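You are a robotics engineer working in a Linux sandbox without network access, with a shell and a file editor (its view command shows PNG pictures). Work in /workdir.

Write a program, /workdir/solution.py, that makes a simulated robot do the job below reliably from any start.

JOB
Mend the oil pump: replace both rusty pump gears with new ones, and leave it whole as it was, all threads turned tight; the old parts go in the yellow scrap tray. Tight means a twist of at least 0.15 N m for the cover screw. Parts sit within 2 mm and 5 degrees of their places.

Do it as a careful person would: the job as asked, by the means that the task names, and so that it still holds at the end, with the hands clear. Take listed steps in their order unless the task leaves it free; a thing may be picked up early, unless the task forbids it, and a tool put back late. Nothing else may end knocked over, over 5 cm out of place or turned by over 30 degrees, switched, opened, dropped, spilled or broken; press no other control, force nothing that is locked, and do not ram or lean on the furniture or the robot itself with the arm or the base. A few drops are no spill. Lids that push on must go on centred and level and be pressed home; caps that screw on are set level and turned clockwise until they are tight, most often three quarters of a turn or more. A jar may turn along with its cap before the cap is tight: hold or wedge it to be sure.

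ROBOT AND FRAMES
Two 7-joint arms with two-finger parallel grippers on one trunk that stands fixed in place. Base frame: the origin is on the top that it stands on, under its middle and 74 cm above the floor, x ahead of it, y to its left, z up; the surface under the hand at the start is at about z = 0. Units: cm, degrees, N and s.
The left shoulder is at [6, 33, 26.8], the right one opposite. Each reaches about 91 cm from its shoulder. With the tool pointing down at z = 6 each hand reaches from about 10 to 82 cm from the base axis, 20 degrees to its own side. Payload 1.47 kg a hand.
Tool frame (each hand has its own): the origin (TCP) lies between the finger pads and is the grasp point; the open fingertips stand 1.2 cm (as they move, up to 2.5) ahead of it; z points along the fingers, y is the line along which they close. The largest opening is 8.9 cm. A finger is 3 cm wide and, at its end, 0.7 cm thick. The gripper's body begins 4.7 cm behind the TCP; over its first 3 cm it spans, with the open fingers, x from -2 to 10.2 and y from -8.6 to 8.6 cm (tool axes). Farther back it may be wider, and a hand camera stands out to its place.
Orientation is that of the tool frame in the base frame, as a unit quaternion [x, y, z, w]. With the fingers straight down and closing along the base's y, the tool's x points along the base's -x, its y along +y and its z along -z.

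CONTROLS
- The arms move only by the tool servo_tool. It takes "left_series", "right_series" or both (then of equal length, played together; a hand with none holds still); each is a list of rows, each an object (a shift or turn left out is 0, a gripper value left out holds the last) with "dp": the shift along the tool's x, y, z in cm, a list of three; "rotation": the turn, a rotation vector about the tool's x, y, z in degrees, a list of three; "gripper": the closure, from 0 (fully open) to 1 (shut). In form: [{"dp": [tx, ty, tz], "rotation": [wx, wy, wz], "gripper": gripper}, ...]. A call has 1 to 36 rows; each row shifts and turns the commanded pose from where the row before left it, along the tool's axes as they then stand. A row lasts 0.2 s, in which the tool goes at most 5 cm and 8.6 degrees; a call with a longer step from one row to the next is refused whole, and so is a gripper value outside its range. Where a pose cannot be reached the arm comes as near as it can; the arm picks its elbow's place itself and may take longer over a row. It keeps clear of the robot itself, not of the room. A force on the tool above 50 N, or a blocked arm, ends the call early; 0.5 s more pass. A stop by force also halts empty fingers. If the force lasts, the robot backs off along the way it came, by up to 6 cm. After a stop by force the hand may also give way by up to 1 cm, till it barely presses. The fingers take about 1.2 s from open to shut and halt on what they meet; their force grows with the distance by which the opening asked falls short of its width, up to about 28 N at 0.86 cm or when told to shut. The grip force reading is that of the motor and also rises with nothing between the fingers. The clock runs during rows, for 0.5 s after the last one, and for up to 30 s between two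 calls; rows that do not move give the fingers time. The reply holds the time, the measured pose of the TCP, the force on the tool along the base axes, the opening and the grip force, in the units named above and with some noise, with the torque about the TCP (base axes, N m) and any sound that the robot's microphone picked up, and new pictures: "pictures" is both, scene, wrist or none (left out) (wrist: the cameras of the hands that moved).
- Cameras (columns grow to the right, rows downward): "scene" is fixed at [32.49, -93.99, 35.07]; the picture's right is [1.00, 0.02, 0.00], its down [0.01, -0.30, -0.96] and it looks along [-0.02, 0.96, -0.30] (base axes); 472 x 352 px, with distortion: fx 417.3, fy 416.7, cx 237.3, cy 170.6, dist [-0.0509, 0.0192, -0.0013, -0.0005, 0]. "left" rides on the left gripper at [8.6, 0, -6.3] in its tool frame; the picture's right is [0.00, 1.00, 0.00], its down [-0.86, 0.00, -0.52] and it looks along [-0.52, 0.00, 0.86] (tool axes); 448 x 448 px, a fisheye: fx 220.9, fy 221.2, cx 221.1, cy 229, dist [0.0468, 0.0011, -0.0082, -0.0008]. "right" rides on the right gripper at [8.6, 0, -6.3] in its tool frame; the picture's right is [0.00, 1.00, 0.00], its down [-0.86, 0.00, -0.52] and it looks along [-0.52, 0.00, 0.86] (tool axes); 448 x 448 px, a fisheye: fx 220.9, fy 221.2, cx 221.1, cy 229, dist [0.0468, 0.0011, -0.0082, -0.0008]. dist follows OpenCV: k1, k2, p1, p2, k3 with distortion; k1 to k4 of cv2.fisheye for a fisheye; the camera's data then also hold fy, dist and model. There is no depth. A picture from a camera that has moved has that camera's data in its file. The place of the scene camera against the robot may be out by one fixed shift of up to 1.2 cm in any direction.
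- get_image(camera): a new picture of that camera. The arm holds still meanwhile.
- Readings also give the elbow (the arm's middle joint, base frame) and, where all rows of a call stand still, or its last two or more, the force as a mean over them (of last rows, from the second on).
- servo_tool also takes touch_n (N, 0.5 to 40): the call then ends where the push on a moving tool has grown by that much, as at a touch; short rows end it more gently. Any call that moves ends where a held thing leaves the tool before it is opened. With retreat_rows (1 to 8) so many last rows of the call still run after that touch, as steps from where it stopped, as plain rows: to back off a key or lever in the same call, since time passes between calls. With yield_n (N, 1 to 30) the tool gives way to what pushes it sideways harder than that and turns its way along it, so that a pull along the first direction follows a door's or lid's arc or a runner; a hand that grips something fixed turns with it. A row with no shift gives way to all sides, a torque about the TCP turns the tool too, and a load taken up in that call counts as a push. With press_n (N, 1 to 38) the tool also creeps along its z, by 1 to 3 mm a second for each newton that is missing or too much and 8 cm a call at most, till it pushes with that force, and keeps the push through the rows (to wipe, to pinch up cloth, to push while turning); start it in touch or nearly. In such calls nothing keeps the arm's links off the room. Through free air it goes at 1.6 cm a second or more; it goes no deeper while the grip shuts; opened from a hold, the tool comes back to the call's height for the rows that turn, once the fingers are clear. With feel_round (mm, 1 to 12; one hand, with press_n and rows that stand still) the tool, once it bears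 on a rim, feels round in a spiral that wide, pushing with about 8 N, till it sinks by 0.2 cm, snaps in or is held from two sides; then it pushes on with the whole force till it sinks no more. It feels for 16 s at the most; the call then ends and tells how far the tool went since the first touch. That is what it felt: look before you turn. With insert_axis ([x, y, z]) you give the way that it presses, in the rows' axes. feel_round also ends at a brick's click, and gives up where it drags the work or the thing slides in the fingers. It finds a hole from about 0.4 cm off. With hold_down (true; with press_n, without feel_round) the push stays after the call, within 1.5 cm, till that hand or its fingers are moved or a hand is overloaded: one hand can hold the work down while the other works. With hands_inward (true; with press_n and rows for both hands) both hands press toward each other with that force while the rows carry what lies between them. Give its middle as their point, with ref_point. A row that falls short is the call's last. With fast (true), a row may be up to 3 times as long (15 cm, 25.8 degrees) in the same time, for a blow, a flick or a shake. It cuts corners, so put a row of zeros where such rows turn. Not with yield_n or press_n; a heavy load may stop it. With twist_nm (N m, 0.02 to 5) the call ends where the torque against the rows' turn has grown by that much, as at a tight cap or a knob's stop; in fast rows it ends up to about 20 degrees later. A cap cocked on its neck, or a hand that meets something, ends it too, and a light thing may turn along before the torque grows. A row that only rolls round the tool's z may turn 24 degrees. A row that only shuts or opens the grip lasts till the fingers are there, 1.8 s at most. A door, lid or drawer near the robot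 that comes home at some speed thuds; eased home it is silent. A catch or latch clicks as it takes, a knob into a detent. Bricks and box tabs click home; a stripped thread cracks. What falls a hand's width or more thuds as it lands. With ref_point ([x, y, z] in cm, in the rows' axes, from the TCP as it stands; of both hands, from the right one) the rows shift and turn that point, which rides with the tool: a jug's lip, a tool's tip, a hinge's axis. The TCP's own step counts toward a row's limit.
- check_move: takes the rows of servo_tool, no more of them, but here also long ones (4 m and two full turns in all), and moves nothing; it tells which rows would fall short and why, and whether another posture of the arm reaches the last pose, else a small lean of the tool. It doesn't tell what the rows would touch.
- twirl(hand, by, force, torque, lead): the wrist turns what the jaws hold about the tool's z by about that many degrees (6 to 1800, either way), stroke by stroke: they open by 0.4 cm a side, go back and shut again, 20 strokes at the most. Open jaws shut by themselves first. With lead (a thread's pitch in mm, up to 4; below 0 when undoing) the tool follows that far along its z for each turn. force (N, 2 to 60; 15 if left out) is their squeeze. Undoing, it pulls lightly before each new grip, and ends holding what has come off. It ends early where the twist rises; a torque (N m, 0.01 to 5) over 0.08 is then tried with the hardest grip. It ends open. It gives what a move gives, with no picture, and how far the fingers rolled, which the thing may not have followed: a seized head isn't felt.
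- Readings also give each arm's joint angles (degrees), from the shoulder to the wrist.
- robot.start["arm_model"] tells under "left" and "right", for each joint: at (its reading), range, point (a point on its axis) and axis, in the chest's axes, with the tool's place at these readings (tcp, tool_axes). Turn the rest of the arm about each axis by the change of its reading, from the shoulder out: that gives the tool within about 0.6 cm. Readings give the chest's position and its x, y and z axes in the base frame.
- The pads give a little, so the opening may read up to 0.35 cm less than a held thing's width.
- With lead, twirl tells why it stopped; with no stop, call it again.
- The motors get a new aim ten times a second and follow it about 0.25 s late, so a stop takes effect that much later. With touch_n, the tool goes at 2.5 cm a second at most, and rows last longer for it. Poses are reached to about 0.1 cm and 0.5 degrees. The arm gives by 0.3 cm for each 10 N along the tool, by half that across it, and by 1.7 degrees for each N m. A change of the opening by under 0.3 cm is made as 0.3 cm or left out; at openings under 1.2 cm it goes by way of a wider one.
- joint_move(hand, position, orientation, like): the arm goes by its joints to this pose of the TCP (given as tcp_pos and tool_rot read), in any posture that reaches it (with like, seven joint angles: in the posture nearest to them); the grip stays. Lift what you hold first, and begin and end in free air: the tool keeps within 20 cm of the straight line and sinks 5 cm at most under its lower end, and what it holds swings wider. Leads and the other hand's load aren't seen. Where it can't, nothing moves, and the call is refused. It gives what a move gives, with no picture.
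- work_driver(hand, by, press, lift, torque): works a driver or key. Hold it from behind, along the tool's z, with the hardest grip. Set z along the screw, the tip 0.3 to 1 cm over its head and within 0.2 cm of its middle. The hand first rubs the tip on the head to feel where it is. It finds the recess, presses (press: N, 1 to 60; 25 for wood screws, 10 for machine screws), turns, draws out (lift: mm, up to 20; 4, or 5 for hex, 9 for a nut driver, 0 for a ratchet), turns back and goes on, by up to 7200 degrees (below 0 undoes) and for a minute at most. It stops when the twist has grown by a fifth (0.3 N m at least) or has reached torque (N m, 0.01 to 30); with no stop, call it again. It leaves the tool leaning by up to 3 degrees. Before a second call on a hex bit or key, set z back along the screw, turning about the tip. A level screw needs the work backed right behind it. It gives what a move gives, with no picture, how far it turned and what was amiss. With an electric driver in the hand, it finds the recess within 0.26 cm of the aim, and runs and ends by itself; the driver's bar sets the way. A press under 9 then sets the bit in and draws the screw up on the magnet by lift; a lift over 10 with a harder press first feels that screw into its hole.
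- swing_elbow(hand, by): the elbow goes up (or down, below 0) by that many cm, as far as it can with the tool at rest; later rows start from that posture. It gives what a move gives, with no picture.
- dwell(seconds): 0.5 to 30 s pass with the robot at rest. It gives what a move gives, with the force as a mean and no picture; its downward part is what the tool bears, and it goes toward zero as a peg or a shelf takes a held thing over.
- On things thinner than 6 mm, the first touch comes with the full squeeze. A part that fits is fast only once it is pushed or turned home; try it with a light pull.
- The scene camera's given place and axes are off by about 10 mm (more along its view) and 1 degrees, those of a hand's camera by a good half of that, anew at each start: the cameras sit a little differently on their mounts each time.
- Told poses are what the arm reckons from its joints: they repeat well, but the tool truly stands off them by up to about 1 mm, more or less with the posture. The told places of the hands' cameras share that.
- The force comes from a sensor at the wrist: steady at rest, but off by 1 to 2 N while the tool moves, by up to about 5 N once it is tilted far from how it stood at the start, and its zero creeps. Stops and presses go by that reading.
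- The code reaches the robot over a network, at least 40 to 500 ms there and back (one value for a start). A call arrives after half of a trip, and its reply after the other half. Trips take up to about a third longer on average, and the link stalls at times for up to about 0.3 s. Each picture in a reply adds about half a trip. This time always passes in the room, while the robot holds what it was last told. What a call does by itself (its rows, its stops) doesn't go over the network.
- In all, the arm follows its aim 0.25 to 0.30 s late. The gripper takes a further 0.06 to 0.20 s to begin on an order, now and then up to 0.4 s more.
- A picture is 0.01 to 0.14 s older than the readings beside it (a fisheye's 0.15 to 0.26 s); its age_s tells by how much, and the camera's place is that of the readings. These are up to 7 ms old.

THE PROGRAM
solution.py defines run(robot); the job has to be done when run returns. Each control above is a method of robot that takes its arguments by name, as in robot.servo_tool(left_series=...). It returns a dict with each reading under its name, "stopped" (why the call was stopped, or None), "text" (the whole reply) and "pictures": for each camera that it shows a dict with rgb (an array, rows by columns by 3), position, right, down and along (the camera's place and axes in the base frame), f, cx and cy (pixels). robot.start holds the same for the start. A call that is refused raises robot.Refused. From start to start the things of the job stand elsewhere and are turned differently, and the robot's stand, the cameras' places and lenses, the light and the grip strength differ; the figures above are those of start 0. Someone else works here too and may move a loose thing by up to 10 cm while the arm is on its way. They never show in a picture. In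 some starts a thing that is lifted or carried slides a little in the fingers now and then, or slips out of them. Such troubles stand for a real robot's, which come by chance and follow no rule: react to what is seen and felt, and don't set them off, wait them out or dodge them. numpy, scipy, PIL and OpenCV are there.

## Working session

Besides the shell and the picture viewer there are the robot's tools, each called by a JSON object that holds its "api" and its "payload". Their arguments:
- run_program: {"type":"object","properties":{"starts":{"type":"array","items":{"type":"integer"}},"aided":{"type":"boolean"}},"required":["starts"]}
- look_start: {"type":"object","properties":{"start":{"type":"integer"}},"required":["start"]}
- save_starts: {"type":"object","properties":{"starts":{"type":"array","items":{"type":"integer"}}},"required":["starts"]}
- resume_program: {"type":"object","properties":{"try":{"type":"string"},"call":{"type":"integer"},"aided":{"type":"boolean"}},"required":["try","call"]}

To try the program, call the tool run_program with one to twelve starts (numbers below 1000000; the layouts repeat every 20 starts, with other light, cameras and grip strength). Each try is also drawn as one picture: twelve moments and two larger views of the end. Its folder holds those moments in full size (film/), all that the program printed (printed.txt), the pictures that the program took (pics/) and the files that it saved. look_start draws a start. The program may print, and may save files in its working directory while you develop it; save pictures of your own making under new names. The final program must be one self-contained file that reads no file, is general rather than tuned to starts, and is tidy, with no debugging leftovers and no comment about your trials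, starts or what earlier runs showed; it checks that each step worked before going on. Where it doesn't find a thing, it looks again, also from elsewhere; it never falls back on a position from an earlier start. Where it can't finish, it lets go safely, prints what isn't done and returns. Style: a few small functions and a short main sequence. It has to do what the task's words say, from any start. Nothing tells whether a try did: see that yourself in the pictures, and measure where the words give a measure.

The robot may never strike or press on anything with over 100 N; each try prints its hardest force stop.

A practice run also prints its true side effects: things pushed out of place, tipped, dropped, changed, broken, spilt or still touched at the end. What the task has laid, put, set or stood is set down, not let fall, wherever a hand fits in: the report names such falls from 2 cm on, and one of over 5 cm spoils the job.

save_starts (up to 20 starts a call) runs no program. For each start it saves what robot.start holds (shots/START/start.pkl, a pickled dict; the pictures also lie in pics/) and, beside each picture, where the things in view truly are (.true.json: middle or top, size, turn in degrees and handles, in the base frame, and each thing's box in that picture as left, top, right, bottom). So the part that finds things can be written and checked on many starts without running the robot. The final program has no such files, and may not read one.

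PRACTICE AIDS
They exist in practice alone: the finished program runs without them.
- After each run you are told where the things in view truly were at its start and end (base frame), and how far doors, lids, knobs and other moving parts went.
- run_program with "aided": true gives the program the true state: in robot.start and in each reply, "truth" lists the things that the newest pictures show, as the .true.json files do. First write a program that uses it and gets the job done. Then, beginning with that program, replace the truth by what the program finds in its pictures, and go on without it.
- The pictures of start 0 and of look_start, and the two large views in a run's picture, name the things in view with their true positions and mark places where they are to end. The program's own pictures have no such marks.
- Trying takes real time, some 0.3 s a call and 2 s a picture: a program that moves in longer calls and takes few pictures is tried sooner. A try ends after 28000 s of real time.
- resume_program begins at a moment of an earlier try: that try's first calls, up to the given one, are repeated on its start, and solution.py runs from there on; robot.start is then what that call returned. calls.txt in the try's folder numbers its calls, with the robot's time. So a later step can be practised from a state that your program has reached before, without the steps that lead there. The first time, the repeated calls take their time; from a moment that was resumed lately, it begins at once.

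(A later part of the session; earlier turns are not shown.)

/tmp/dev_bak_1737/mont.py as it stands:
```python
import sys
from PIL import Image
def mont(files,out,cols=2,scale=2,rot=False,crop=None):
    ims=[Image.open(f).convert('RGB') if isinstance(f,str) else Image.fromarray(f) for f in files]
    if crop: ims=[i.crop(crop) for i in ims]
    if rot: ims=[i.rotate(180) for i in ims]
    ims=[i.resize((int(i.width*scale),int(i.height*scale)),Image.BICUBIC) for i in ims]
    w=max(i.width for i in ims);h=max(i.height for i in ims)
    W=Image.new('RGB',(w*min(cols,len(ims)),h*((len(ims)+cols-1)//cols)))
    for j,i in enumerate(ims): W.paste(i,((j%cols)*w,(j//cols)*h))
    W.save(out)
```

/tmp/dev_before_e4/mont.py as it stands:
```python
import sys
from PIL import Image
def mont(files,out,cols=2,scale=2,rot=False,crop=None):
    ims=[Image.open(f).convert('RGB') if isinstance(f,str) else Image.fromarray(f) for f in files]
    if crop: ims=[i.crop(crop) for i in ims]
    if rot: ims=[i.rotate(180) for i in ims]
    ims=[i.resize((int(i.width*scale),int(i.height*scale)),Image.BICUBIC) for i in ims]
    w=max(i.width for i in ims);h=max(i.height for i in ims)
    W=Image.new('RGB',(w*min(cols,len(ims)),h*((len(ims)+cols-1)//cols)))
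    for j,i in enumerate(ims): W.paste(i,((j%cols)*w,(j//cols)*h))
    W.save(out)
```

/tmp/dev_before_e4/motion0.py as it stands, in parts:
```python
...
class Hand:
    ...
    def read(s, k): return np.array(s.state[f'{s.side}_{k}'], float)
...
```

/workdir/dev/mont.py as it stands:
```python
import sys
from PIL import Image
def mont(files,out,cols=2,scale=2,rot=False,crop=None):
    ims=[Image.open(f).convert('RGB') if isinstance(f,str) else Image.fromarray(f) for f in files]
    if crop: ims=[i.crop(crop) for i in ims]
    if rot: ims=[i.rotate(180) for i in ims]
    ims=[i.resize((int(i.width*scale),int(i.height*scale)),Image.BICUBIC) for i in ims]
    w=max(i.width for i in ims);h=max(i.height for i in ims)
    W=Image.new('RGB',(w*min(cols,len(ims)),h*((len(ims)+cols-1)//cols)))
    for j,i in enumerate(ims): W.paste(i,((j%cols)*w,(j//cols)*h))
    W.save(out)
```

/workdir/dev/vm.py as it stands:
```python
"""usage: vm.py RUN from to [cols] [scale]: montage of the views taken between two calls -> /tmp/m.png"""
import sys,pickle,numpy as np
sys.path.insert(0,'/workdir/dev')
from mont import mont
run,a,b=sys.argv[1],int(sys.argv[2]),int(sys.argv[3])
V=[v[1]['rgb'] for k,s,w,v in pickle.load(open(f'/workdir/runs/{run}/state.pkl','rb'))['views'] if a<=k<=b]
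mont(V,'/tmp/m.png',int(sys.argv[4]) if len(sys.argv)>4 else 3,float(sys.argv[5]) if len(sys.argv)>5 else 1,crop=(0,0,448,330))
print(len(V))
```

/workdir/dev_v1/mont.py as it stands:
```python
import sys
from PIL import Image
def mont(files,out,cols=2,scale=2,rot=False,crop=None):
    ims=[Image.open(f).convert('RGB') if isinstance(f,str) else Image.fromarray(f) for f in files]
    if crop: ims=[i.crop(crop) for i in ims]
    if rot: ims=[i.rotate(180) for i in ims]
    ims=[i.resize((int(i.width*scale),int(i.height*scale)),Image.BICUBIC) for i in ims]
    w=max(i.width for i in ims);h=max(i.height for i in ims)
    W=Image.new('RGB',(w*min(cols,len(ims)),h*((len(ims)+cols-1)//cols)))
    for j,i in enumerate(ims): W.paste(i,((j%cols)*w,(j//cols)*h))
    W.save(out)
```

{"api": "run_program", "payload": {"starts": [3,4,5,6,7,10,12,13], "aided": true}}

```text
start 3: the program ran to its end; ended at 1142 s after 589 calls; force stops 0; side effects: none; picture: runs/033_start3/film.png
truly, at the start (base frame, cm): new pump gear middle [32.1, 8.2, 2.6], turned -170.0 degrees; new pump gear middle [12.8, 7.8, 2.6], turned -130.0 degrees; pump cover middle [22.2, 13.0, 6.1], turned -90.0 degrees; cover screw middle [18.7, 16.1, 5.4], turned -90.0 degrees; cover screw middle [25.7, 9.9, 5.4], turned -90.0 degrees; yellow scrap tray top [14.8, -14.8, 0.4], turned -115.0 degrees; red hex key middle [35.0, 33.1, 5.7], turned -128.0 degrees; leaflet middle [54.1, 5.2, 13.3], turned -94.0 degrees; gear board middle [31.7, 35.6, 1.6], turned -128.0 degrees
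truly, at the end (base frame, cm): pump cover middle [22.2, 13.0, 6.1], turned -89.0 degrees; cover screw middle [18.7, 16.1, 5.4], turned 118.0 degrees; cover screw middle [25.7, 9.9, 5.4], turned 117.0 degrees; rusty pump gear middle [16.4, -11.6, 3.0], turned -93.0 degrees; rusty pump gear middle [13.4, -18.1, 3.0], turned -87.0 degrees; yellow scrap tray top [14.8, -14.8, 0.4], turned -115.0 degrees; connecting rod middle [31.0, -88.0, 8.0], turned -90.0 degrees; new piston middle [19.0, -90.5, 2.4], turned -66.0 degrees; gudgeon pin middle [22.7, -77.0, 3.8], turned -90.0 degrees; rod rack middle [31.0, -88.0, 5.1], turned -90.0 degrees; pin board middle [25.5, -77.0, 2.4], turned -90.0 degrees
fit_gear: the fingers did not get hold of a part
fit_cover: let go
t 1142.1 calls 589

start 4: the program ran to its end; ended at 1057 s after 518 calls; force stops 0; side effects: none; picture: runs/033_start4/film.png
truly, at the start (base frame, cm): new pump gear middle [38.8, -7.2, 2.6], turned 97.0 degrees; new pump gear middle [32.1, -1.4, 2.6], turned 52.0 degrees; pump cover middle [27.2, -12.0, 6.1], turned -90.0 degrees; cover screw middle [23.7, -8.9, 5.4], turned -90.0 degrees; cover screw middle [30.7, -15.1, 5.4], turned -90.0 degrees; yellow scrap tray top [40.8, -42.1, 0.4], turned -109.0 degrees; red hex key middle [24.6, 10.8, 5.7], turned -111.0 degrees; yellow scrap tray middle [40.8, -42.1, 1.5], turned -109.0 degrees; leaflet middle [62.1, -22.5, 13.3], turned -89.0 degrees; gear board middle [20.6, 12.3, 1.6], turned -111.0 degrees
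truly, at the end (base frame, cm): new pump gear middle [27.2, -13.8, 3.7], turned 108.0 degrees; new pump gear middle [27.2, -10.2, 3.7], turned 54.0 degrees; pump cover middle [27.2, -12.0, 6.1], turned -90.0 degrees; cover screw middle [23.7, -8.9, 5.4], turned -4.0 degrees; cover screw middle [30.7, -15.1, 5.4], turned 25.0 degrees; rusty pump gear middle [42.9, -41.5, 2.6], turned -113.0 degrees; rusty pump gear middle [39.8, -45.5, 3.0], turned -138.0 degrees; gudgeon pin middle [27.7, -102.0, 3.8], turned -90.0 degrees; pin board middle [30.5, -102.0, 2.4], turned -90.0 degrees; connecting rod middle [36.0, -113.0, 8.0], turned -90.0 degrees
lift_cover: a part did not come free
scrap_gear: let go
fit_cover: let go
t 1057.0 calls 518

start 5: the program ran to its end; ended at 1506 s after 784 calls; force stops 0; side effects: none; picture: runs/033_start5/film.png
truly, at the start (base frame, cm): new pump gear middle [15.0, -0.3, 2.6], turned 42.0 degrees; new pump gear middle [30.2, 19.6, 2.6], turned 158.0 degrees; pump cover middle [27.2, -12.0, 6.1], turned -90.0 degrees; cover screw middle [23.7, -8.9, 5.4], turned -90.0 degrees; cover screw middle [30.7, -15.1, 5.4], turned -90.0 degrees; yellow scrap tray top [37.2, -35.8, 0.4], turned -67.0 degrees; red hex key middle [43.2, 5.1, 5.7], turned -106.0 degrees; yellow scrap tray middle [37.2, -35.8, 1.5], turned -67.0 degrees; leaflet middle [61.3, -8.6, 13.3], turned -89.0 degrees; gear board middle [39.2, 6.3, 1.6], turned -106.0 degrees
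truly, at the end (base frame, cm): pump cover middle [27.1, -12.0, 6.1], turned -90.0 degrees; cover screw middle [16.7, 3.5, 0.5], turned -11.0 degrees; cover screw middle [29.3, -9.2, 6.3], turned 164.0 degrees; rusty pump gear middle [35.9, -32.7, 3.0], turned -138.0 degrees; rusty pump gear middle [39.1, -38.9, 2.5], turned -6.0 degrees; yellow scrap tray top [37.2, -35.8, 0.4], turned -67.0 degrees; gudgeon pin middle [27.7, -102.0, 3.8], turned -90.0 degrees; pin board middle [30.5, -102.0, 2.4], turned -90.0 degrees; connecting rod middle [36.0, -113.0, 8.0], turned -90.0 degrees
lift_cover: let go
scrap_gear: let go
fit_gear: let go
run_in_screw: a place is out of reach
run_in_screw: a place is out of reach
run_in_screw: a place is out of reach
run_in_screw: a place is out of reach
run_in_screw: a place is out of reach
run_in_screw: a place is out of reach
run_in_screw: a place is out of reach
LIMIT in 
t 1505.9 calls 784

start 6: the program ran to its end; ended at 1403 s after 650 calls; force stops 0; side effects: none; picture: runs/033_start6/film.png
truly, at the start (base frame, cm): new pump gear middle [6.7, 9.5, 2.6], turned 24.0 degrees; new pump gear middle [29.4, -0.6, 2.6], turned 6.0 degrees; pump cover middle [17.2, -12.0, 6.1], turned -90.0 degrees; cover screw middle [13.7, -8.9, 5.4], turned -90.0 degrees; cover screw middle [20.7, -15.1, 5.4], turned -90.0 degrees; yellow scrap tray top [30.0, -43.9, 0.4], turned -88.0 degrees; red hex key middle [31.5, 9.6, 5.7], turned -89.0 degrees; leaflet middle [56.8, -10.8, 13.3], turned -90.0 degrees; yellow scrap tray middle [30.0, -43.9, 1.5], turned -88.0 degrees; gear board middle [27.3, 9.6, 1.6], turned -89.0 degrees
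truly, at the end (base frame, cm): new pump gear middle [17.2, -13.8, 3.7], turned 0.0 degrees; new pump gear middle [17.2, -10.2, 3.7], turned 162.0 degrees; pump cover middle [17.2, -12.0, 6.1], turned -90.0 degrees; cover screw middle [13.7, -8.9, 5.4], turned 126.0 degrees; cover screw middle [20.7, -15.1, 5.4], turned -165.0 degrees; rusty pump gear middle [30.0, -40.4, 3.0], turned -167.0 degrees; rusty pump gear middle [30.0, -47.4, 3.0], turned -132.0 degrees; yellow scrap tray top [30.0, -43.9, 0.4], turned -88.0 degrees; gudgeon pin middle [17.7, -102.0, 3.8], turned -90.0 degrees; connecting rod middle [26.0, -113.0, 8.0], turned -90.0 degrees; pin board middle [20.5, -102.0, 2.4], turned -90.0 degrees; rod rack middle [26.0, -113.0, 5.1], turned -90.0 degrees
lift_cover: let go
fit_gear: the fingers did not get hold of a part
t 1402.8 calls 650

start 7: the program ran to its end; ended at 219 s after 113 calls; force stops 0; side effects: none; picture: runs/033_start7/film.png
truly, at the start (base frame, cm): new pump gear middle [27.1, -12.6, 2.6], turned 50.0 degrees; new pump gear middle [31.8, -27.9, 2.6], turned 125.0 degrees; pump cover middle [22.2, -22.0, 6.1], turned -90.0 degrees; cover screw middle [18.7, -18.9, 5.4], turned -90.0 degrees; cover screw middle [25.7, -25.1, 5.4], turned -90.0 degrees; yellow scrap tray top [31.8, -43.7, 0.4], turned -109.0 degrees; red hex key middle [23.3, 3.8, 5.7], turned -61.0 degrees; leaflet middle [57.3, -28.2, 13.3], turned -98.0 degrees; yellow scrap tray middle [31.8, -43.7, 1.5], turned -109.0 degrees; gear board middle [19.6, 1.7, 1.6], turned -61.0 degrees
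truly, at the end (base frame, cm): new pump gear middle [27.1, -12.6, 2.6], turned 50.0 degrees; new pump gear middle [31.8, -27.9, 2.6], turned 125.0 degrees; pump cover middle [22.2, -22.0, 6.1], turned -90.0 degrees; cover screw middle [18.7, -18.9, 5.9], turned 149.0 degrees; cover screw middle [25.7, -25.1, 5.9], turned 149.0 degrees; yellow scrap tray top [31.8, -43.7, 0.4], turned -109.0 degrees; red hex key middle [23.3, 3.8, 5.7], turned -61.0 degrees; gear board middle [19.6, 1.7, 1.6], turned -61.0 degrees; leaflet middle [57.3, -28.2, 13.3], turned -98.0 degrees; yellow scrap tray middle [31.8, -43.7, 1.5], turned -109.0 degrees; gudgeon pin middle [22.7, -112.0, 3.8], turned -90.0 degrees
lift_cover: the pump's bolts were not seen well
                          ~~~~~^^^^^^^^^^^
  File "solution.py", line 59, in apart
    return np.linalg.norm(np.subtract(a, b), axis=-1)
                          ~~~~~~~~~~~^^^^^^
TypeError: unsupported operand type(s) for -: 'float' and 'NoneType'

t 218.8 calls 113

start 10: the program ran to its end; ended at 795 s after 565 calls; force stops 0; side effects: op worn0 on the floor; picture: runs/033_start10/film.png
truly, at the start (base frame, cm): new pump gear middle [19.5, -5.2, 2.6], turned -85.0 degrees; new pump gear middle [28.2, 9.7, 2.6], turned 64.0 degrees; pump cover middle [27.2, -22.0, 6.1], turned -90.0 degrees; cover screw middle [23.7, -18.9, 5.4], turned -90.0 degrees; cover screw middle [30.7, -25.1, 5.4], turned -90.0 degrees; yellow scrap tray top [28.4, -45.0, 0.4], turned -54.0 degrees; red hex key middle [41.7, -0.7, 5.7], turned -90.0 degrees; leaflet middle [57.3, -11.2, 13.3], turned -95.0 degrees; gear board middle [37.5, -0.7, 1.6], turned -90.0 degrees; yellow scrap tray middle [28.4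, -45.0, 1.5], turned -54.0 degrees
truly, at the end (base frame, cm): new pump gear middle [19.5, -5.2, 2.6], turned -85.0 degrees; new pump gear middle [28.2, 9.7, 2.6], turned 64.0 degrees; pump cover middle [38.7, 21.8, 1.3], turned -62.0 degrees; cover screw middle [24.1, -2.5, 0.6], turned -89.0 degrees; cover screw middle [21.8, 3.1, 0.6], turned 20.0 degrees; rusty pump gear middle [27.2, -23.8, 3.7], turned -71.0 degrees; yellow scrap tray top [28.4, -45.1, 0.4], turned -53.0 degrees; gudgeon pin middle [27.7, -112.0, 3.8], turned -90.0 degrees
lift_cover: let go
scrap_gear: let go
scrap_gear: an old gear was found nowhere
Not done: scrapping the left gear, scrapping the right gear, fitting the new left gear, fitting the new right gear, putting the cover on, running the far screw in, running the near screw in, tightening the far screw, tightening the near screw, putting the key back
t 795.2 calls 565

start 12: the program ran to its end; ended at 1960 s after 1287 calls; force stops 0; side effects: none; picture: runs/033_start12/film.png
truly, at the start (base frame, cm): new pump gear middle [19.5, 3.5, 2.6], turned -90.0 degrees; new pump gear middle [37.2, -16.0, 2.6], turned -163.0 degrees; pump cover middle [27.2, -12.0, 6.1], turned -90.0 degrees; cover screw middle [23.7, -8.9, 5.4], turned -90.0 degrees; cover screw middle [30.7, -15.1, 5.4], turned -90.0 degrees; yellow scrap tray top [23.5, -45.4, 0.4], turned -88.0 degrees; red hex key middle [43.6, 12.3, 5.7], turned -76.0 degrees; leaflet middle [60.7, -9.8, 13.3], turned -90.0 degrees; gear board middle [39.5, 11.2, 1.6], turned -76.0 degrees; yellow scrap tray middle [23.5, -45.4, 1.5], turned -88.0 degrees
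truly, at the end (base frame, cm): pump cover middle [27.1, -12.0, 6.1], turned -90.0 degrees; cover screw middle [30.7, -15.1, 5.4], turned 8.0 degrees; cover screw middle [21.3, -13.9, 1.9], turned -121.0 degrees; rusty pump gear middle [23.4, -42.1, 3.0], turned -167.0 degrees; rusty pump gear middle [23.6, -49.1, 3.0], turned -162.0 degrees; yellow scrap tray top [23.5, -45.4, 0.4], turned -88.0 degrees; gudgeon pin middle [27.7, -102.0, 3.8], turned -90.0 degrees; pin board middle [30.5, -102.0, 2.4], turned -90.0 degrees; connecting rod middle [36.0, -113.0, 8.0], turned -90.0 degrees
fit_gear: let go
fit_gear: let go
fit_cover: let go
run_in_screw: the fingers did not get hold of a part
run_in_screw: the fingers did not get hold of a part
run_in_screw: the fingers did not get hold of a part
run_in_screw: the fingers did not get hold of a part
run_in_screw: the fingers did not get hold of a part
run_in_screw: the fingers did not get hold of a part
run_in_screw: the fingers did not get hold of a part
LIMIT in 
t 1959.6 calls 1287

start 13: the program ran to its end; ended at 1527 s after 1033 calls; force stops 0; side effects: none; picture: runs/033_start13/film.png
truly, at the start (base frame, cm): new pump gear middle [14.8, 9.6, 2.6], turned -54.0 degrees; new pump gear middle [29.2, -1.3, 2.6], turned -64.0 degrees; pump cover middle [27.2, 8.0, 6.1], turned -90.0 degrees; cover screw middle [23.7, 11.1, 5.4], turned -90.0 degrees; cover screw middle [30.7, 4.9, 5.4], turned -90.0 degrees; yellow scrap tray top [20.2, -16.7, 0.4], turned -69.0 degrees; red hex key middle [35.5, 26.0, 5.7], turned -106.0 degrees; leaflet middle [54.2, 16.1, 13.3], turned -88.0 degrees; gear board middle [31.5, 27.1, 1.6], turned -106.0 degrees; yellow scrap tray middle [20.2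, -16.7, 1.5], turned -69.0 degrees
truly, at the end (base frame, cm): pump cover middle [27.2, 8.1, 6.1], turned -90.0 degrees; cover screw middle [44.3, 5.2, 0.9], turned -92.0 degrees; cover screw middle [30.7, 4.9, 5.4], turned 70.0 degrees; rusty pump gear middle [21.4, -20.0, 3.0], turned -87.0 degrees; connecting rod middle [36.0, -93.0, 8.0], turned -90.0 degrees; gudgeon pin middle [27.7, -82.0, 3.8], turned -90.0 degrees; new piston middle [24.0, -95.5, 2.4], turned -66.0 degrees; rod rack middle [36.0, -93.0, 5.1], turned -90.0 degrees; pin board middle [30.5, -82.0, 2.4], turned -90.0 degrees
lift_cover: a part slipped out of the fingers
fit_cover: let go
run_in_screw: the fingers did not get hold of a part
run_in_screw: a screw was found nowhere
Not done: running the near screw in, tightening the far screw, tightening the near screw, putting the key back
t 1526.9 calls 1033
```

```bash
cd /workdir; W=1100 dev/sum 033
```

```text
== 033_start10
102 DROP 4 16|128 F([ 26.14 -13.96],3.94,147.31,None)|132 > snatch BY_OUTLINE|169 F([38.6 21.77],0.90,28.00,0)|192 DROP 6 14|563 ! scrap_gear Lost('an old gear was found nowhere')|

== 033_start12
245 DROP 4 9|255 > fetch_stray|337 > shift_gear |368 DROP 5 15|378 > fetch_stray|436 > shift_gear |497 F([ 11.95 -10.04],0.90,0.92,0)|504 DROP 5 11|532 F([ 17.37 -12.55],0.90,-8.07,0)|547 > insert_screw |597 F([ 12.48 -11.76],0.72,59.59,77)|634 > insert_screw |1030 F([18.37 63.61],0.72,253.06,77)|1034 > snatch BY_SCREW_SIDES|1040 ! run_in_screw Miss('the fingers did not get hold of a |1045 > insert_screw |1071 F([18.36 63.61],0.72,252.65,77)|1075 > snatch BY_SCREW_SIDES|1081 ! run_in_screw Miss('the fingers did not get hold of a |1086 > insert_screw |1112 F([18.36 63.61],0.72,253.04,77)|1116 > snatch BY_SCREW_SIDES|1123 !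 run_in_screw Miss('the fingers did not get hold of a |1128 > insert_screw |1154 F([18.43 63.63],0.72,286.36,77)|1158 > snatch BY_SCREW_SIDES|1164 ! run_in_screw Miss('the fingers did not get hold of a |1169 > insert_screw |1195 F([18.37 63.61],0.72,252.76,77)|1199 > snatch BY_SCREW_SIDES|1205 ! run_in_screw Miss('the fingers did not get hold of a |1210 > insert_screw |1236 F([18.37 63.62],0.72,252.72,77)|1240 > snatch BY_SCREW_SIDES|1246 ! run_in_screw Miss('the fin

== 033_start13
103 ! lift_cover ('a part slipped out of the fingers')|153 F([35.37 2.99],2.10,-36.91,0)|346 F([35.17 3.07],2.10,-36.71,0)|357 DROP 2 15|385 F([35.24 -1.07],0.90,-42.53,0)|400 > insert_screw |440 F([41.79 -2.95],0.72,118.30,77)|444 > snatch BY_SCREW_SIDES|479 F([ 39.46 -15.02],0.72,239.85,77)|484 > snatch BY_SCREW_SIDES|513 F([11.42 9.97],0.72,42.87,77)|518 > snatch BY_SCREW_SIDES|545 F([11.28 9.91],0.72,167.30,77)|579 > insert_screw |641 F([43.62 5.54],0.72,155.81,77)|645 > snatch BY_SCREW_SIDES|649 > snatch BY_SCREW_ANYHOW|653 ! run_in_screw Miss('the fingers did not get hold of a p|658 > insert_screw |1031 ! run_in_screw Lost('a screw was found nowhere')|

== 033_start3
233 ! fit_gear Miss('the fingers did not get hold of a part'|243 > fetch_stray|315 > shift_gear |319 > snatch BY_TEETH|361 > shift_gear |464 F([29.98 -3.92],0.90,-29.64,0)|471 DROP 1 13|497 F([30.37 -3.91],0.90,-27.61,0)|

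== 033_start4
101 ! lift_cover ('a part did not come free')|129 F([ 27.18 -12.01],5.70,0.08,0)|206 DROP 1 19|249 F([ 27.31 -11. ],6.25,88.45,None)|249 > snatch BY_TEETH|392 F([ 12.55 -10. ],0.90,0.16,0)|399 DROP 3 11|427 F([13.8 -8.43],0.90,1.38,0)|

== 033_start5
103 DROP 6 11|129 F([24.94 -0.57],0.90,18.31,0)|183 DROP 2 16|248 F([ 27.36 -11.04],6.15,-159.73,None)|248 > snatch BY_TEETH|325 DROP 5 13|335 > fetch_stray|359 > snatch BY_TEETH|393 > shift_gear |399 > snatch BY_TEETH|441 > shift_gear |509 F([24.27 -0.58],0.90,17.56,0)|524 > insert_screw |548 F([29.16 -9.89],6.42,257.23,77)|552 > snatch BY_SCREW_SIDES|582 > snatch BY_SCREW_ANYHOW|584 ! run_in_screw OutOfReach('a place is out of reach')|588 > insert_screw |612 F([29.15 -9.89],6.42,256.63,77)|616 > snatch BY_SCREW_SIDES|618 > snatch BY_SCREW_ANYHOW|618 ! run_in_screw OutOfReach('a place is out of reach')|622 > insert_screw |646 F([29.16 -9.88],6.42,256.82,77)|650 > snatch BY_SCREW_SIDES|651 > snatch BY_SCREW_ANYHOW|651 ! run_in_screw OutOfReach('a place is out of reach')|655 > insert_screw |679 F([29.16 -9.88],6.42,256.87,77)|683 > snatch BY_SCREW_SIDES|684 > snatch BY_SCREW_ANYHOW|684 ! run_in_screw OutOfReach('a place is out of reach')|688 > insert_screw |712 F([29.15 -9.88],6.42,256.98,77)|716 > snatch BY_SCREW_SIDES|717 > snatch BY_SCREW_ANYHOW|717 ! run_in_screw OutOfReach('a pla

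== 033_start6
101 DROP 7 9|127 F([ 30.97 -10.37],0.90,-10.63,0)|213 ! fit_gear Miss('the fingers did not get hold of a part'|223 > fetch_stray|281 > shift_gear |384 F([ 30.97 -10.36],0.90,-10.57,0)|399 > insert_screw |473 F([ 38.15 -12.27],0.72,163.23,77)|486 > insert_screw |512 F([25.85 -9.4 ],0.72,-6.00,77)|520 > snatch BY_SCREW_SIDES|557 F([ 35.07 -23.52],0.72,72.72,77)|

== 033_start7
111 ! lift_cover ("the pump's bolts were not seen well")|113 ! lift_cover TypeError("unsupported operand type(s) for |
```

```bash
cd /workdir; NL=1 ALL=1 W=200 dev/lg 033_start7 "bolts were not" 40 2 1 | grep -v "pic" | cut -c1-150 | tail -28; tail -32 runs/033_start7/log.txt | grep -v "^ *[~^]" | cut -c1-150 | tail -14
```

```text
#84 r 13 [18.78,-18.83,8.37] h268.1 w 1.87 F [0.30,0.30,0.10] Tz 0.00 
#85 r 1 [18.72,-18.83,8.36] h268.1 w 1.29 F [-2.60,0.90,0.50] Tz 0.01 
#86 r 12 [18.74,-18.86,8.46] h188.3 w 1.29 F [-1.20,-2.50,1.90] Tz -0.02 
#87 r 13 [18.78,-18.84,8.36] h267.7 w 1.87 F [0.30,0.30,0.40] Tz 0.00 
#88 r 1 [18.72,-18.84,8.36] h267.9 w 1.33 F [-2.50,0.60,0.60] Tz -0.01 
#89 r 12 [18.74,-18.86,8.45] h188.3 w 1.33 F [-1.10,-2.50,1.80] Tz -0.01 
#90 r 13 [18.76,-18.77,8.33] h267.9 w 1.90 F [0.00,0.20,0.00] Tz -0.01 
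#91 r 1 [18.71,-18.79,8.31] h268.2 w 1.29 F [-2.20,0.20,0.40] Tz 0.01 
#92 r 12 [18.78,-18.87,8.43] h188.1 w 1.29 F [-0.60,-0.10,-0.30] Tz -0.01 
#93 r 13 [18.76,-18.84,8.38] h268.1 w 1.87 F [0.00,0.30,0.20] Tz 0.01 
#94 r 1 [18.73,-18.84,8.38] h268.1 w 1.29 F [-1.70,0.70,0.30] Tz -0.01 
#95 r 12 [18.78,-18.84,8.47] h188.0 w 1.29 F [-0.20,-0.10,-0.40] Tz 0.00 
#96 r 1 [18.78,-18.84,8.46] h188.1 w 1.87 F [0.40,0.20,-0.10] Tz 0.00 
#97 check right right hand would fall short: row 17 (row 17: the arm would meet the robot's body; short by 3.0 cm and 0.0 degrees; another posture of 
#98 check right right hand would fall short: row 14 (row 14: the arm would meet the robot's body; short by 4.9 cm and 0.0 degrees; another posture of 
#98 ! choose OutOfReach('a place is out of reach')
#99 r 36 [16.14,-90.13,39.89] h-80.0 w 1.87 F [0.00,0.40,0.40] Tz 0.01 
#101 l 36 [31.35,-23.31,22.04] h171.4 w 8.87 F [-0.30,-0.20,0.10] Tz -0.01 
#105 l 3 [27.18,-21.01,14.42] h191.4 w 8.87 F [-0.40,-0.40,0.20] Tz 0.00 
#109 l 5 [29.20,-13.35,14.47] h231.7 w 8.87 F [-0.20,0.00,0.00] Tz -0.01 
#111 ! choose OutOfReach('a place is out of reach')
#111 ! choose OutOfReach('a place is out of reach')
#111 ! choose OutOfReach('a place is out of reach')
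#111 ! choose OutOfReach('a place is out of reach')
#111 = calibrate [,,] P([ 22.21 -21.98],-0.12,26) -> P([ 22.11 -22.03],-0.80,11)
#111 ! move_cover Trouble("the pump's bolts were not seen well")
#111 ! lift_cover Trouble("the pump's bolts were not seen well")
#111 > free_hand 
  File "solution.py", line 992, in find_cover
    cover = find(bench, cover_finder(bench), 'the cover')
  File "solution.py", line 1522, in g
    try: r = f(*a, **k)
  File "solution.py", line 933, in find
    part = search(bench, finder, outward_from(bench.carrier.trail))
  File "solution.py", line 928, in outward_from
    return [xy, *sorted(PLACES, key=lambda place: apart(place, xy))]
  File "solution.py", line 928, in <lambda>
    return [xy, *sorted(PLACES, key=lambda place: apart(place, xy))]
  File "solution.py", line 59, in apart
    return np.linalg.norm(np.subtract(a, b), axis=-1)
TypeError: unsupported operand type(s) for -: 'float' and 'NoneType'
```

```bash
cd /workdir; grep -o "#[0-9]* .*cover screw.*" runs/033_start12/log.txt | grep -o "#[0-9]* \|cover screw\[[^]]*\]y[-0-9T]*" | tr '\n' ' ' | cut -c1-700; echo; grep "locate.*black" runs/033_start12/log.txt | sed -e 's/^ *[0-9.]* //' -e 's/  */ /g' -e 's/arr([0-9, ]*)//g' | grep "#6[5-9]" | cut -c1-130 | head -12; python3 dev/vm.py 033_start12 634 662
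```

```text
#4  cover screw[23.7, -8.9, 5.4]y-90 cover screw[30.7, -15.1, 5.4]y-90 #108  cover screw[8.6, -6.8, 1.1]y150 cover screw[15.5, -13.0, 1.1]y154 #510  cover screw[12.2, -12.2, 0.6]y139T77 cover screw[21.3, -13.9, 1.9]y-121T180 #640  cover screw[30.7, -15.1, 5.4]y8 

#660 = locate list6 M(0.7,black) [ 29.29 -14.8 ] 14 0.20  1.00  -> P([ 20.21 -14.54],215.01,0.30)
#660 = locate list6 M(1.5,black) [ 29.29 -14.8 ] 14 0.20  1.00  -> P([ 21.08 -14.39],279.62,0.46)
#660 = locate list6 M(6.4,black) [ 29.29 -14.8 ] 14 0.20  1.00  -> P([ 29.42 -14.53],150.52,0.36)
#660 = locate list6 M(1.5,black) [ 21.08 -14.39] 1.30 0.06  0.80 -> P([ 20.99 -14.22],185.23,0.37)
#660 = locate list6 M(1.2,black) [ 21.08 -14.39] 1.30 0.06 [-6] 0.80 -> P([ 21.16 -14.12],-6.00,0.50)
#686 = locate list6 M(0.7,black) [ 38. -11.] 14 0.20  1.00  -> P([35.56 2.9 ],181.72,0.69)
#686 = locate list6 M(1.5,black) [ 38. -11.] 14 0.20  1.00  -> P([ 31.87 -15.74],0.00,0.43)
#686 = locate list6 M(6.4,black) [ 38. -11.] 14 0.20  1.00  -> P([25.07 -9.71],330.00,0.32)
#686 = locate list6 M(0.7,black) [35.56 2.9 ] 1.30 0.06  0.80 -> P([35.42 3.01],180.80,0.56)
#686 = locate list6 M(0.4,black) [35.56 2.9 ] 1.30 0.06 [-6] 0.80 -> P([35.5 2.89],-6.00,0.38)
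6
```

View /tmp/m.png

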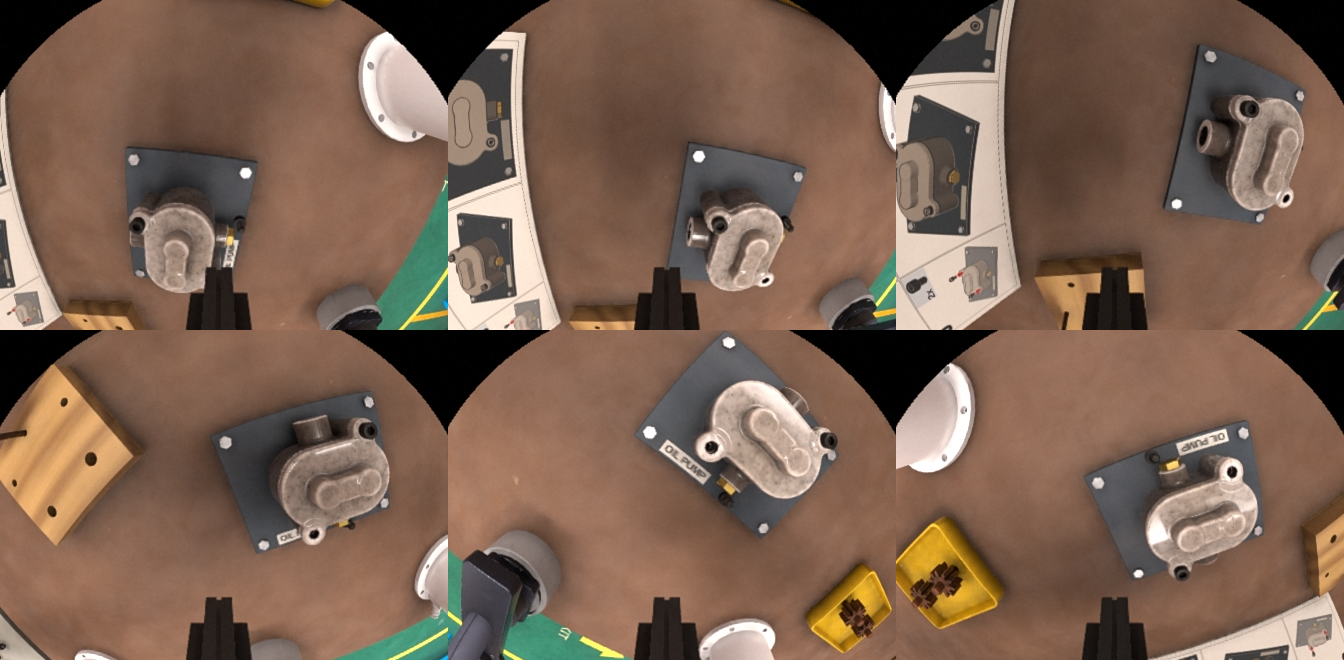

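```bash
cd /workdir; ls runs/033_start12/ runs/033_start12/pics | head -16; python3 -c "
import json,glob
f=sorted(glob.glob('runs/033_start12/pics/*.json'))[40]; print(f, open(f).read()[:700])"; cat dev/drops.py dev/off.py; du -sh runs; df -h /workdir | tail -1
```

```text
runs/033_start12/:
calls.txt
film
film.png
log.txt
pics
printed.txt
solution.py
state.pkl

runs/033_start12/pics:
000_left.json
000_left.png
000_right.json
000_right.png
000_scene.json
runs/033_start12/pics/1095_left.json {"position": [21.14, 8.47, 26.21], "right": [0.2598, -0.9656, -0.0031], "down": [-0.8242, -0.2234, 0.5204], "along": [-0.5032, -0.1327, -0.8539], "f": 220.9, "cx": 221.1, "cy": 229.0, "fy": 221.2, "dist": [0.0468, 0.0011, -0.0082, -0.0008], "model": "fisheye", "age_s": 0.241}
exec(open('/workdir/dev/off.py').read())
def drops(*runs):
    out=[]
    for r in runs:
        for f in sorted(glob.glob(f'/workdir/runs/{r}_start*/state.pkl')):
            for d in undump(pickle.load(open(f,'rb'))).get('drops',[]):
                if len(d['views'])>2: d['run']=f.split('/')[-2]; out.append(d)
    return out
def crop(v,c,half=6,size=170):
    p=v.project(np.array(c,float)); r=half/apart(v.origin,c)*221
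    M=np.array([[2*r/size,0,p[0]-r],[0,2*r/size,p[1]-r]])
    return cv2.warpAffine(v.picture['rgb'],M,(size,size),flags=cv2.WARP_INVERSE_MAP|cv2.INTER_CUBIC),M
import pickle,sys,time,glob,json
exec(''.join(open(f'/workdir/dev/{f}.py').read() for f in('p1_base','p2_vision','p3_hand','p4_bench','p5_job')))
sys.path.insert(0,'/workdir/dev')
from mont import mont
from cam import load as loadpic
np.set_printoptions(precision=2,suppress=True,linewidth=150)
ALLT=pickle.load(open('/workdir/dev/allT.pkl','rb'))
def overlay(view,model,pose,half=None,size=300,draw=True):
    half=half or model.radius*1.3; step=2*half/size
    uv=view.project(raised(grid(pose.xy,half,step),model.level)).astype(np.float32)
    im=cv2.remap(view.picture['rgb'],uv[...,0],uv[...,1],cv2.INTER_CUBIC); n=im.shape[0]//2
    if draw=='paint': im=np.repeat(np.uint8(np.clip(paint(view,model,pose,n,step)*150+80,0,255))[...,None],3,2)
    elif draw=='cue': im=np.repeat(np.uint8(np.clip(view.sample(model.cue,raised(grid(pose.xy,half,step),model.level))[0]*150+80,0,255))[...,None],3,2)
    elif draw:
      for c,s in (model.faces(view,pose) if callable(model.faces) else model.faces):
        cells=(view.cast(placed(c,pose),model.level)-pose.xy)/step+n
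        cv2.polylines(im,[np.int32(cells*16)],True,(0,255,0),1,cv2.LINE_AA,4)
    return np.ascontiguousarray(im.transpose(1,0,2)[::-1,::-1])
def undump(x):
    if isinstance(x,list) and len(x)==3 and isinstance(x[0],str) and x[0]=='View' or isinstance(x,tuple) and len(x)==3 and isinstance(x[0],str) and x[0]=='View': return View(x[1],x[2])
    if isinstance(x,dict): return {k:undump(v) for k,v in x.items()}
    if isinstance(x,list): return [undump(v) for v in x]
    return x
def state(run): return undump(pickle.load(open(f'/workdir/runs/{run}/state.pkl','rb')))
def P(p): return f'({p.xy[0]:.2f},{p.xy[1]:.2f}) {p.turn:.1f} s{p.score:.2f}'
6.9G	runs
/dev/vda        252G  8.3G   73G  11% /
```

```bash
cd /workdir; NL=1 W=200 dev/lg 033_start13 "#641 < find" 3 12 1 | cut -c1-170;  grep -o "#[0-9]* .*cover screw.*" runs/033_start13/log.txt | grep -o "#[0-9]* \|cover screw\[[^]]*\]y[-0-9T]*" | tr '\n' ' ' | sed 's/cover screw//g' | cut -c1-900; echo;  NL=1 W=200 dev/lg 033_start13 "#479 < find" 12 62 1 | grep -v "^#[0-9]* [<>] \(take\|find\|snatch\) *$" | cut -c1-130 | grep "find\|choose\|set_down\|take\|lay" ; python3 dev/vm.py 033_start13 617 641
```

```text
#579 > find <lambda> a screw
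#583 pic left cover[27.2, 8.1, 6.1]y-90 cover screw[30.7, 4.9, 5.4]y70
#625 joint l 0 {'hand': 'left', 'position': [np.float64(38.63580408795011), np.float64(23.46562579227464), 36], 'orientation': [np.float64(0.9899183276467969), np.float64
#641 < find P([43.62 5.54],0.72,155.81,77)
#641 > lay_screw P([43.62 5.54],0.72,155.81,77)
#645 > snatch BY_SCREW_SIDES P([43.62 5.54],0.72,155.81,77) [155.81 335.81]
#647 joint l 0 {'hand': 'left', 'position': [np.float64(23.000000000000004), np.float64(3.5551362713290864), 36], 'orientation': [np.float64(0.8660254037844387), np.float
#649 joint r 0 {'hand': 'right', 'position': [np.float64(23.000000000000004), np.float64(-62.44486372867091), 36], 'orientation': [np.float64(0.8660254037844387), np.floa
#649 ! snatch OutOfReach('a place is out of reach')
#649 > snatch BY_SCREW_ANYHOW P([44.16 5.3 ],0.72,155.81,77)
#650 > take BY_SCREW_ANYHOW P([44.16 5.3 ],0.72,155.81,77) G([43.35 5.51],3.00,165.00,-20)
#652 r 12 t3 [43.54,5.28,4.53] h164.8 w 3.45 F [-0.40,0.00,-0.10] Tz 0.02 STOP6 the force on the t
#653 ! take Miss('the fingers did not get hold of a part')
#653 ! snatch Miss('the fingers did not get hold of a part')
#653 ! lay_screw Miss('the fingers did not get hold of a part')
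#653 ! take_screw Miss('the fingers did not get hold of a part')
#4  [23.7, 11.1, 5.4]y-90 [30.7, 4.9, 5.4]y-90 #109  [44.3, 5.2, 0.9]y-91T112 [42.3, -3.7, 0.6]y25T77 #459  [39.9, -14.6, 0.6]y147T77 #499  [11.0, 9.4, 0.6]y-49T77 #533  [12.0, 9.7, 0.6]y73T77 #583  [30.7, 4.9, 5.4]y70 #664  [44.3, 5.2, 0.9]y-92T110 

#440 < find P([41.79 -2.95],0.72,118.30,77)
#440 > lay_screw P([41.79 -2.95],0.72,118.30,77)
#445 > take BY_SCREW_SIDES P([41.79 -2.95],0.72,118.30,77) G([41.79 -2.95],2.75,298.30,0)
#450 > set_down [ 39.5 -15. ] 0.72 [600.00] 0 2.50
#455 < set_down P([ 39.5 -15. ],0.72,600.00,0)
#455 > find <lambda> a screw
#479 < find P([ 39.46 -15.02],0.72,239.85,77)
#480 > lay_screw P([ 39.46 -15.02],0.72,239.85,77)
#485 > take BY_SCREW_SIDES P([ 39.46 -15.02],0.72,239.85,77) G([ 39.46 -15.02],2.75,239.85,0)
#490 > set_down [11.5 10. ] 0.72 [405.00] 0 2.50
#495 < set_down P([11.5 10. ],0.72,405.00,0)
#495 > find <lambda> a screw
#513 < find P([11.42 9.97],0.72,42.87,77)
#514 > lay_screw P([11.42 9.97],0.72,42.87,77)
#519 > take BY_SCREW_SIDES P([11.42 9.97],0.72,42.87,77) G([11.42 9.97],2.75,42.87,0)
#524 > set_down [11.5 10. ] 0.72 [525.00] 0 2.50
#529 < set_down P([11.5 10. ],0.72,525.00,0)
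#529 > find <lambda> a screw
#545 < find P([11.28 9.91],0.72,167.30,77)
#546 > take BY_HEAD P([11.28 9.91],0.72,167.30,77) G([10.04 10.19],2.52,347.30,60)
#579 > take_screw 
#579 > find <lambda> a screw
#641 < find P([43.62 5.54],0.72,155.81,77)
#641 > lay_screw P([43.62 5.54],0.72,155.81,77)
#650 > take BY_SCREW_ANYHOW P([44.16 5.3 ],0.72,155.81,77) G([43.35 5.51],3.00,165.00,-20)
#653 ! take Miss('the fingers did not get hold of a part')
#653 ! lay_screw Miss('the fingers did not get hold of a part')
#653 ! take_screw Miss('the fingers did not get hold of a part')
#658 > take_screw 
#658 > find <lambda> a screw
6
```

View /tmp/m.png

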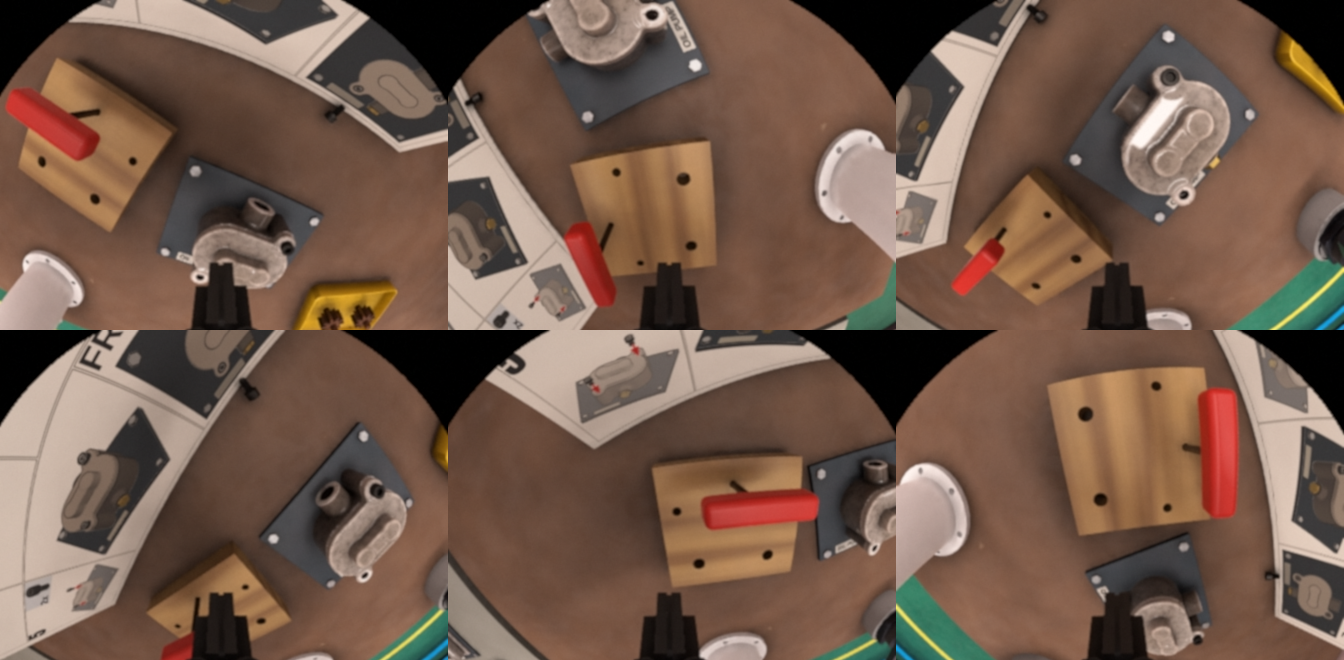

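```bash
cd /workdir; grep -A4 -E "#(479|513) +< find" runs/033_start13/log.txt | sed -e 's/^ *[0-9.]* //' -e 's/  */ /g' | cut -c1-230; grep -E "#(449|489|488|490|448|450) +.*choose" runs/033_start13/log.txt | sed -e 's/^ *[0-9.]* //' -e 's/  */ /g' | cut -c1-200; echo; grep -E "#(5[2-7]|7[4-7]|9[5-8]) " runs/033_start7/log.txt | grep -E "servo|check" | sed -e 's/^ *[0-9.]* //' -e 's/  */ /g' -e 's/ F .*J7/ J7/' | cut -c1-250; echo;  grep -E "#(5[2-7]|9[4-9]) " runs/032_start7/log.txt | grep -E "servo|check" | sed -e 's/^ *[0-9.]* //' -e 's/  */ /g' -e 's/ F .*J7/ J7/' | cut -c1-250
```

```text
#479 < find P([ 39.46 -15.02],0.72,239.85,77)
#480 check left left hand would fall short: row 11 (row 11: the arm is stretched; short by 2.0 cm and 0.0 degrees; no clear posture reaches the last pose from here; it does with the tool
#480 ! choose OutOfReach('a place is out of reach')
#480 > lay_screw P([ 39.46 -15.02],0.72,239.85,77)
#480 = free_spot 12.00 -> [11.5 9.5]
--
#513 < find P([11.42 9.97],0.72,42.87,77)
#514 check left left hand would fall short: row 16, 17, 18, 19, 20, 21, 22, 23, 24, 25, 26, 27, 28, 29, 30, 31 (row 16: joint 2, 4 at its end (1 is at the shoulder); short by 0.2 cm and 
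#514 ! choose OutOfReach('a place is out of reach')
#514 > lay_screw P([11.42 9.97],0.72,42.87,77)
#514 = free_spot 12.00 -> [11.5 10. ]
#450 = choose list18 2.60 0.05 -> G([ 38.81 -16.19],2.52,420.00,60)
#490 = choose list19 2.60 0.05 -> G([12.47 10.97],2.52,225.00,60)

#54 servo r 4 [42.51,-23.38,20.07] h135.2 w 8.87 J7 -112.90 Q [ 44 -18 -27 138 -9 59] 
#57 servo r 32 [25.72,-25.06,14.51] h241.8 w 1.90 J7 121.30 Q [ -1 -57 24 170 22 65] 
#74 servo r 1 [25.78,-25.01,8.37] h241.8 w 1.29 J7 120.30 Q [ 0 -46 30 177 29 49] 
#75 servo r 12 [25.81,-25.10,8.46] h162.2 w 1.29 J7 -119.60 Q [ 45 -47 -32 177 -31 50] 
#76 servo r 1 [25.81,-25.11,8.43] h162.5 w 1.87 J7 -119.80 Q [ 45 -47 -32 177 -31 50] 
#77 servo r 34 [18.78,-18.81,14.53] h268.1 w 1.87 J7 104.50 Q [ 7 -75 41 171 40 82] 
#95 servo r 12 [18.78,-18.84,8.47] h188.0 w 1.29 J7 -154.20 Q [ 34 -54 22 181 22 53] 
#96 servo r 1 [18.78,-18.84,8.46] h188.1 w 1.87 J7 -154.20 Q [ 34 -54 22 181 22 53] 
#97 check right right hand would fall short: row 17 (row 17: the arm would meet the robot's body; short by 3.0 cm and 0.0 degrees; another posture of the arm reaches the last pose)
#98 check right right hand would fall short: row 14 (row 14: the arm would meet the robot's body; short by 4.9 cm and 0.0 degrees; another posture of the arm reaches the last pose)

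#54 servo r 4 [42.44,-23.43,20.02] h135.3 w 8.87 J7 -112.50 Q [ 44 -18 -27 138 -10 58] 
#57 servo r 32 [25.66,-25.07,14.51] h241.8 w 1.90 J7 121.40 Q [ -1 -57 24 170 22 66] 
#94 servo r 1 [18.72,-18.88,8.32] h267.9 w 1.29 J7 157.60 Q [ 65 -55 -26 181 -27 54] 
#95 servo r 12 [18.71,-18.89,8.41] h188.1 w 1.29 J7 -93.30 Q [ 99 -89 -66 176 -66 91] 
#96 servo r 13 [18.65,-18.87,8.29] h267.8 w 1.87 J7 157.60 Q [ 65 -55 -26 181 -27 54] 
#98 servo r 4 [22.19,-22.02,14.47] h269.8 w 3.57 J7 147.40 Q [ 61 -64 -29 172 -27 72] 
#99 servo r 29 {'touch_n': 3} [22.24,-21.95,8.23] h269.8 w 3.57 J7 147.60 Q [ 58 -54 -36 179 -35 55] stopped in row 18 (right hand): the force on the tool changed by as much as was asked; the commanded pose now lies on the row's line, as far along as
```

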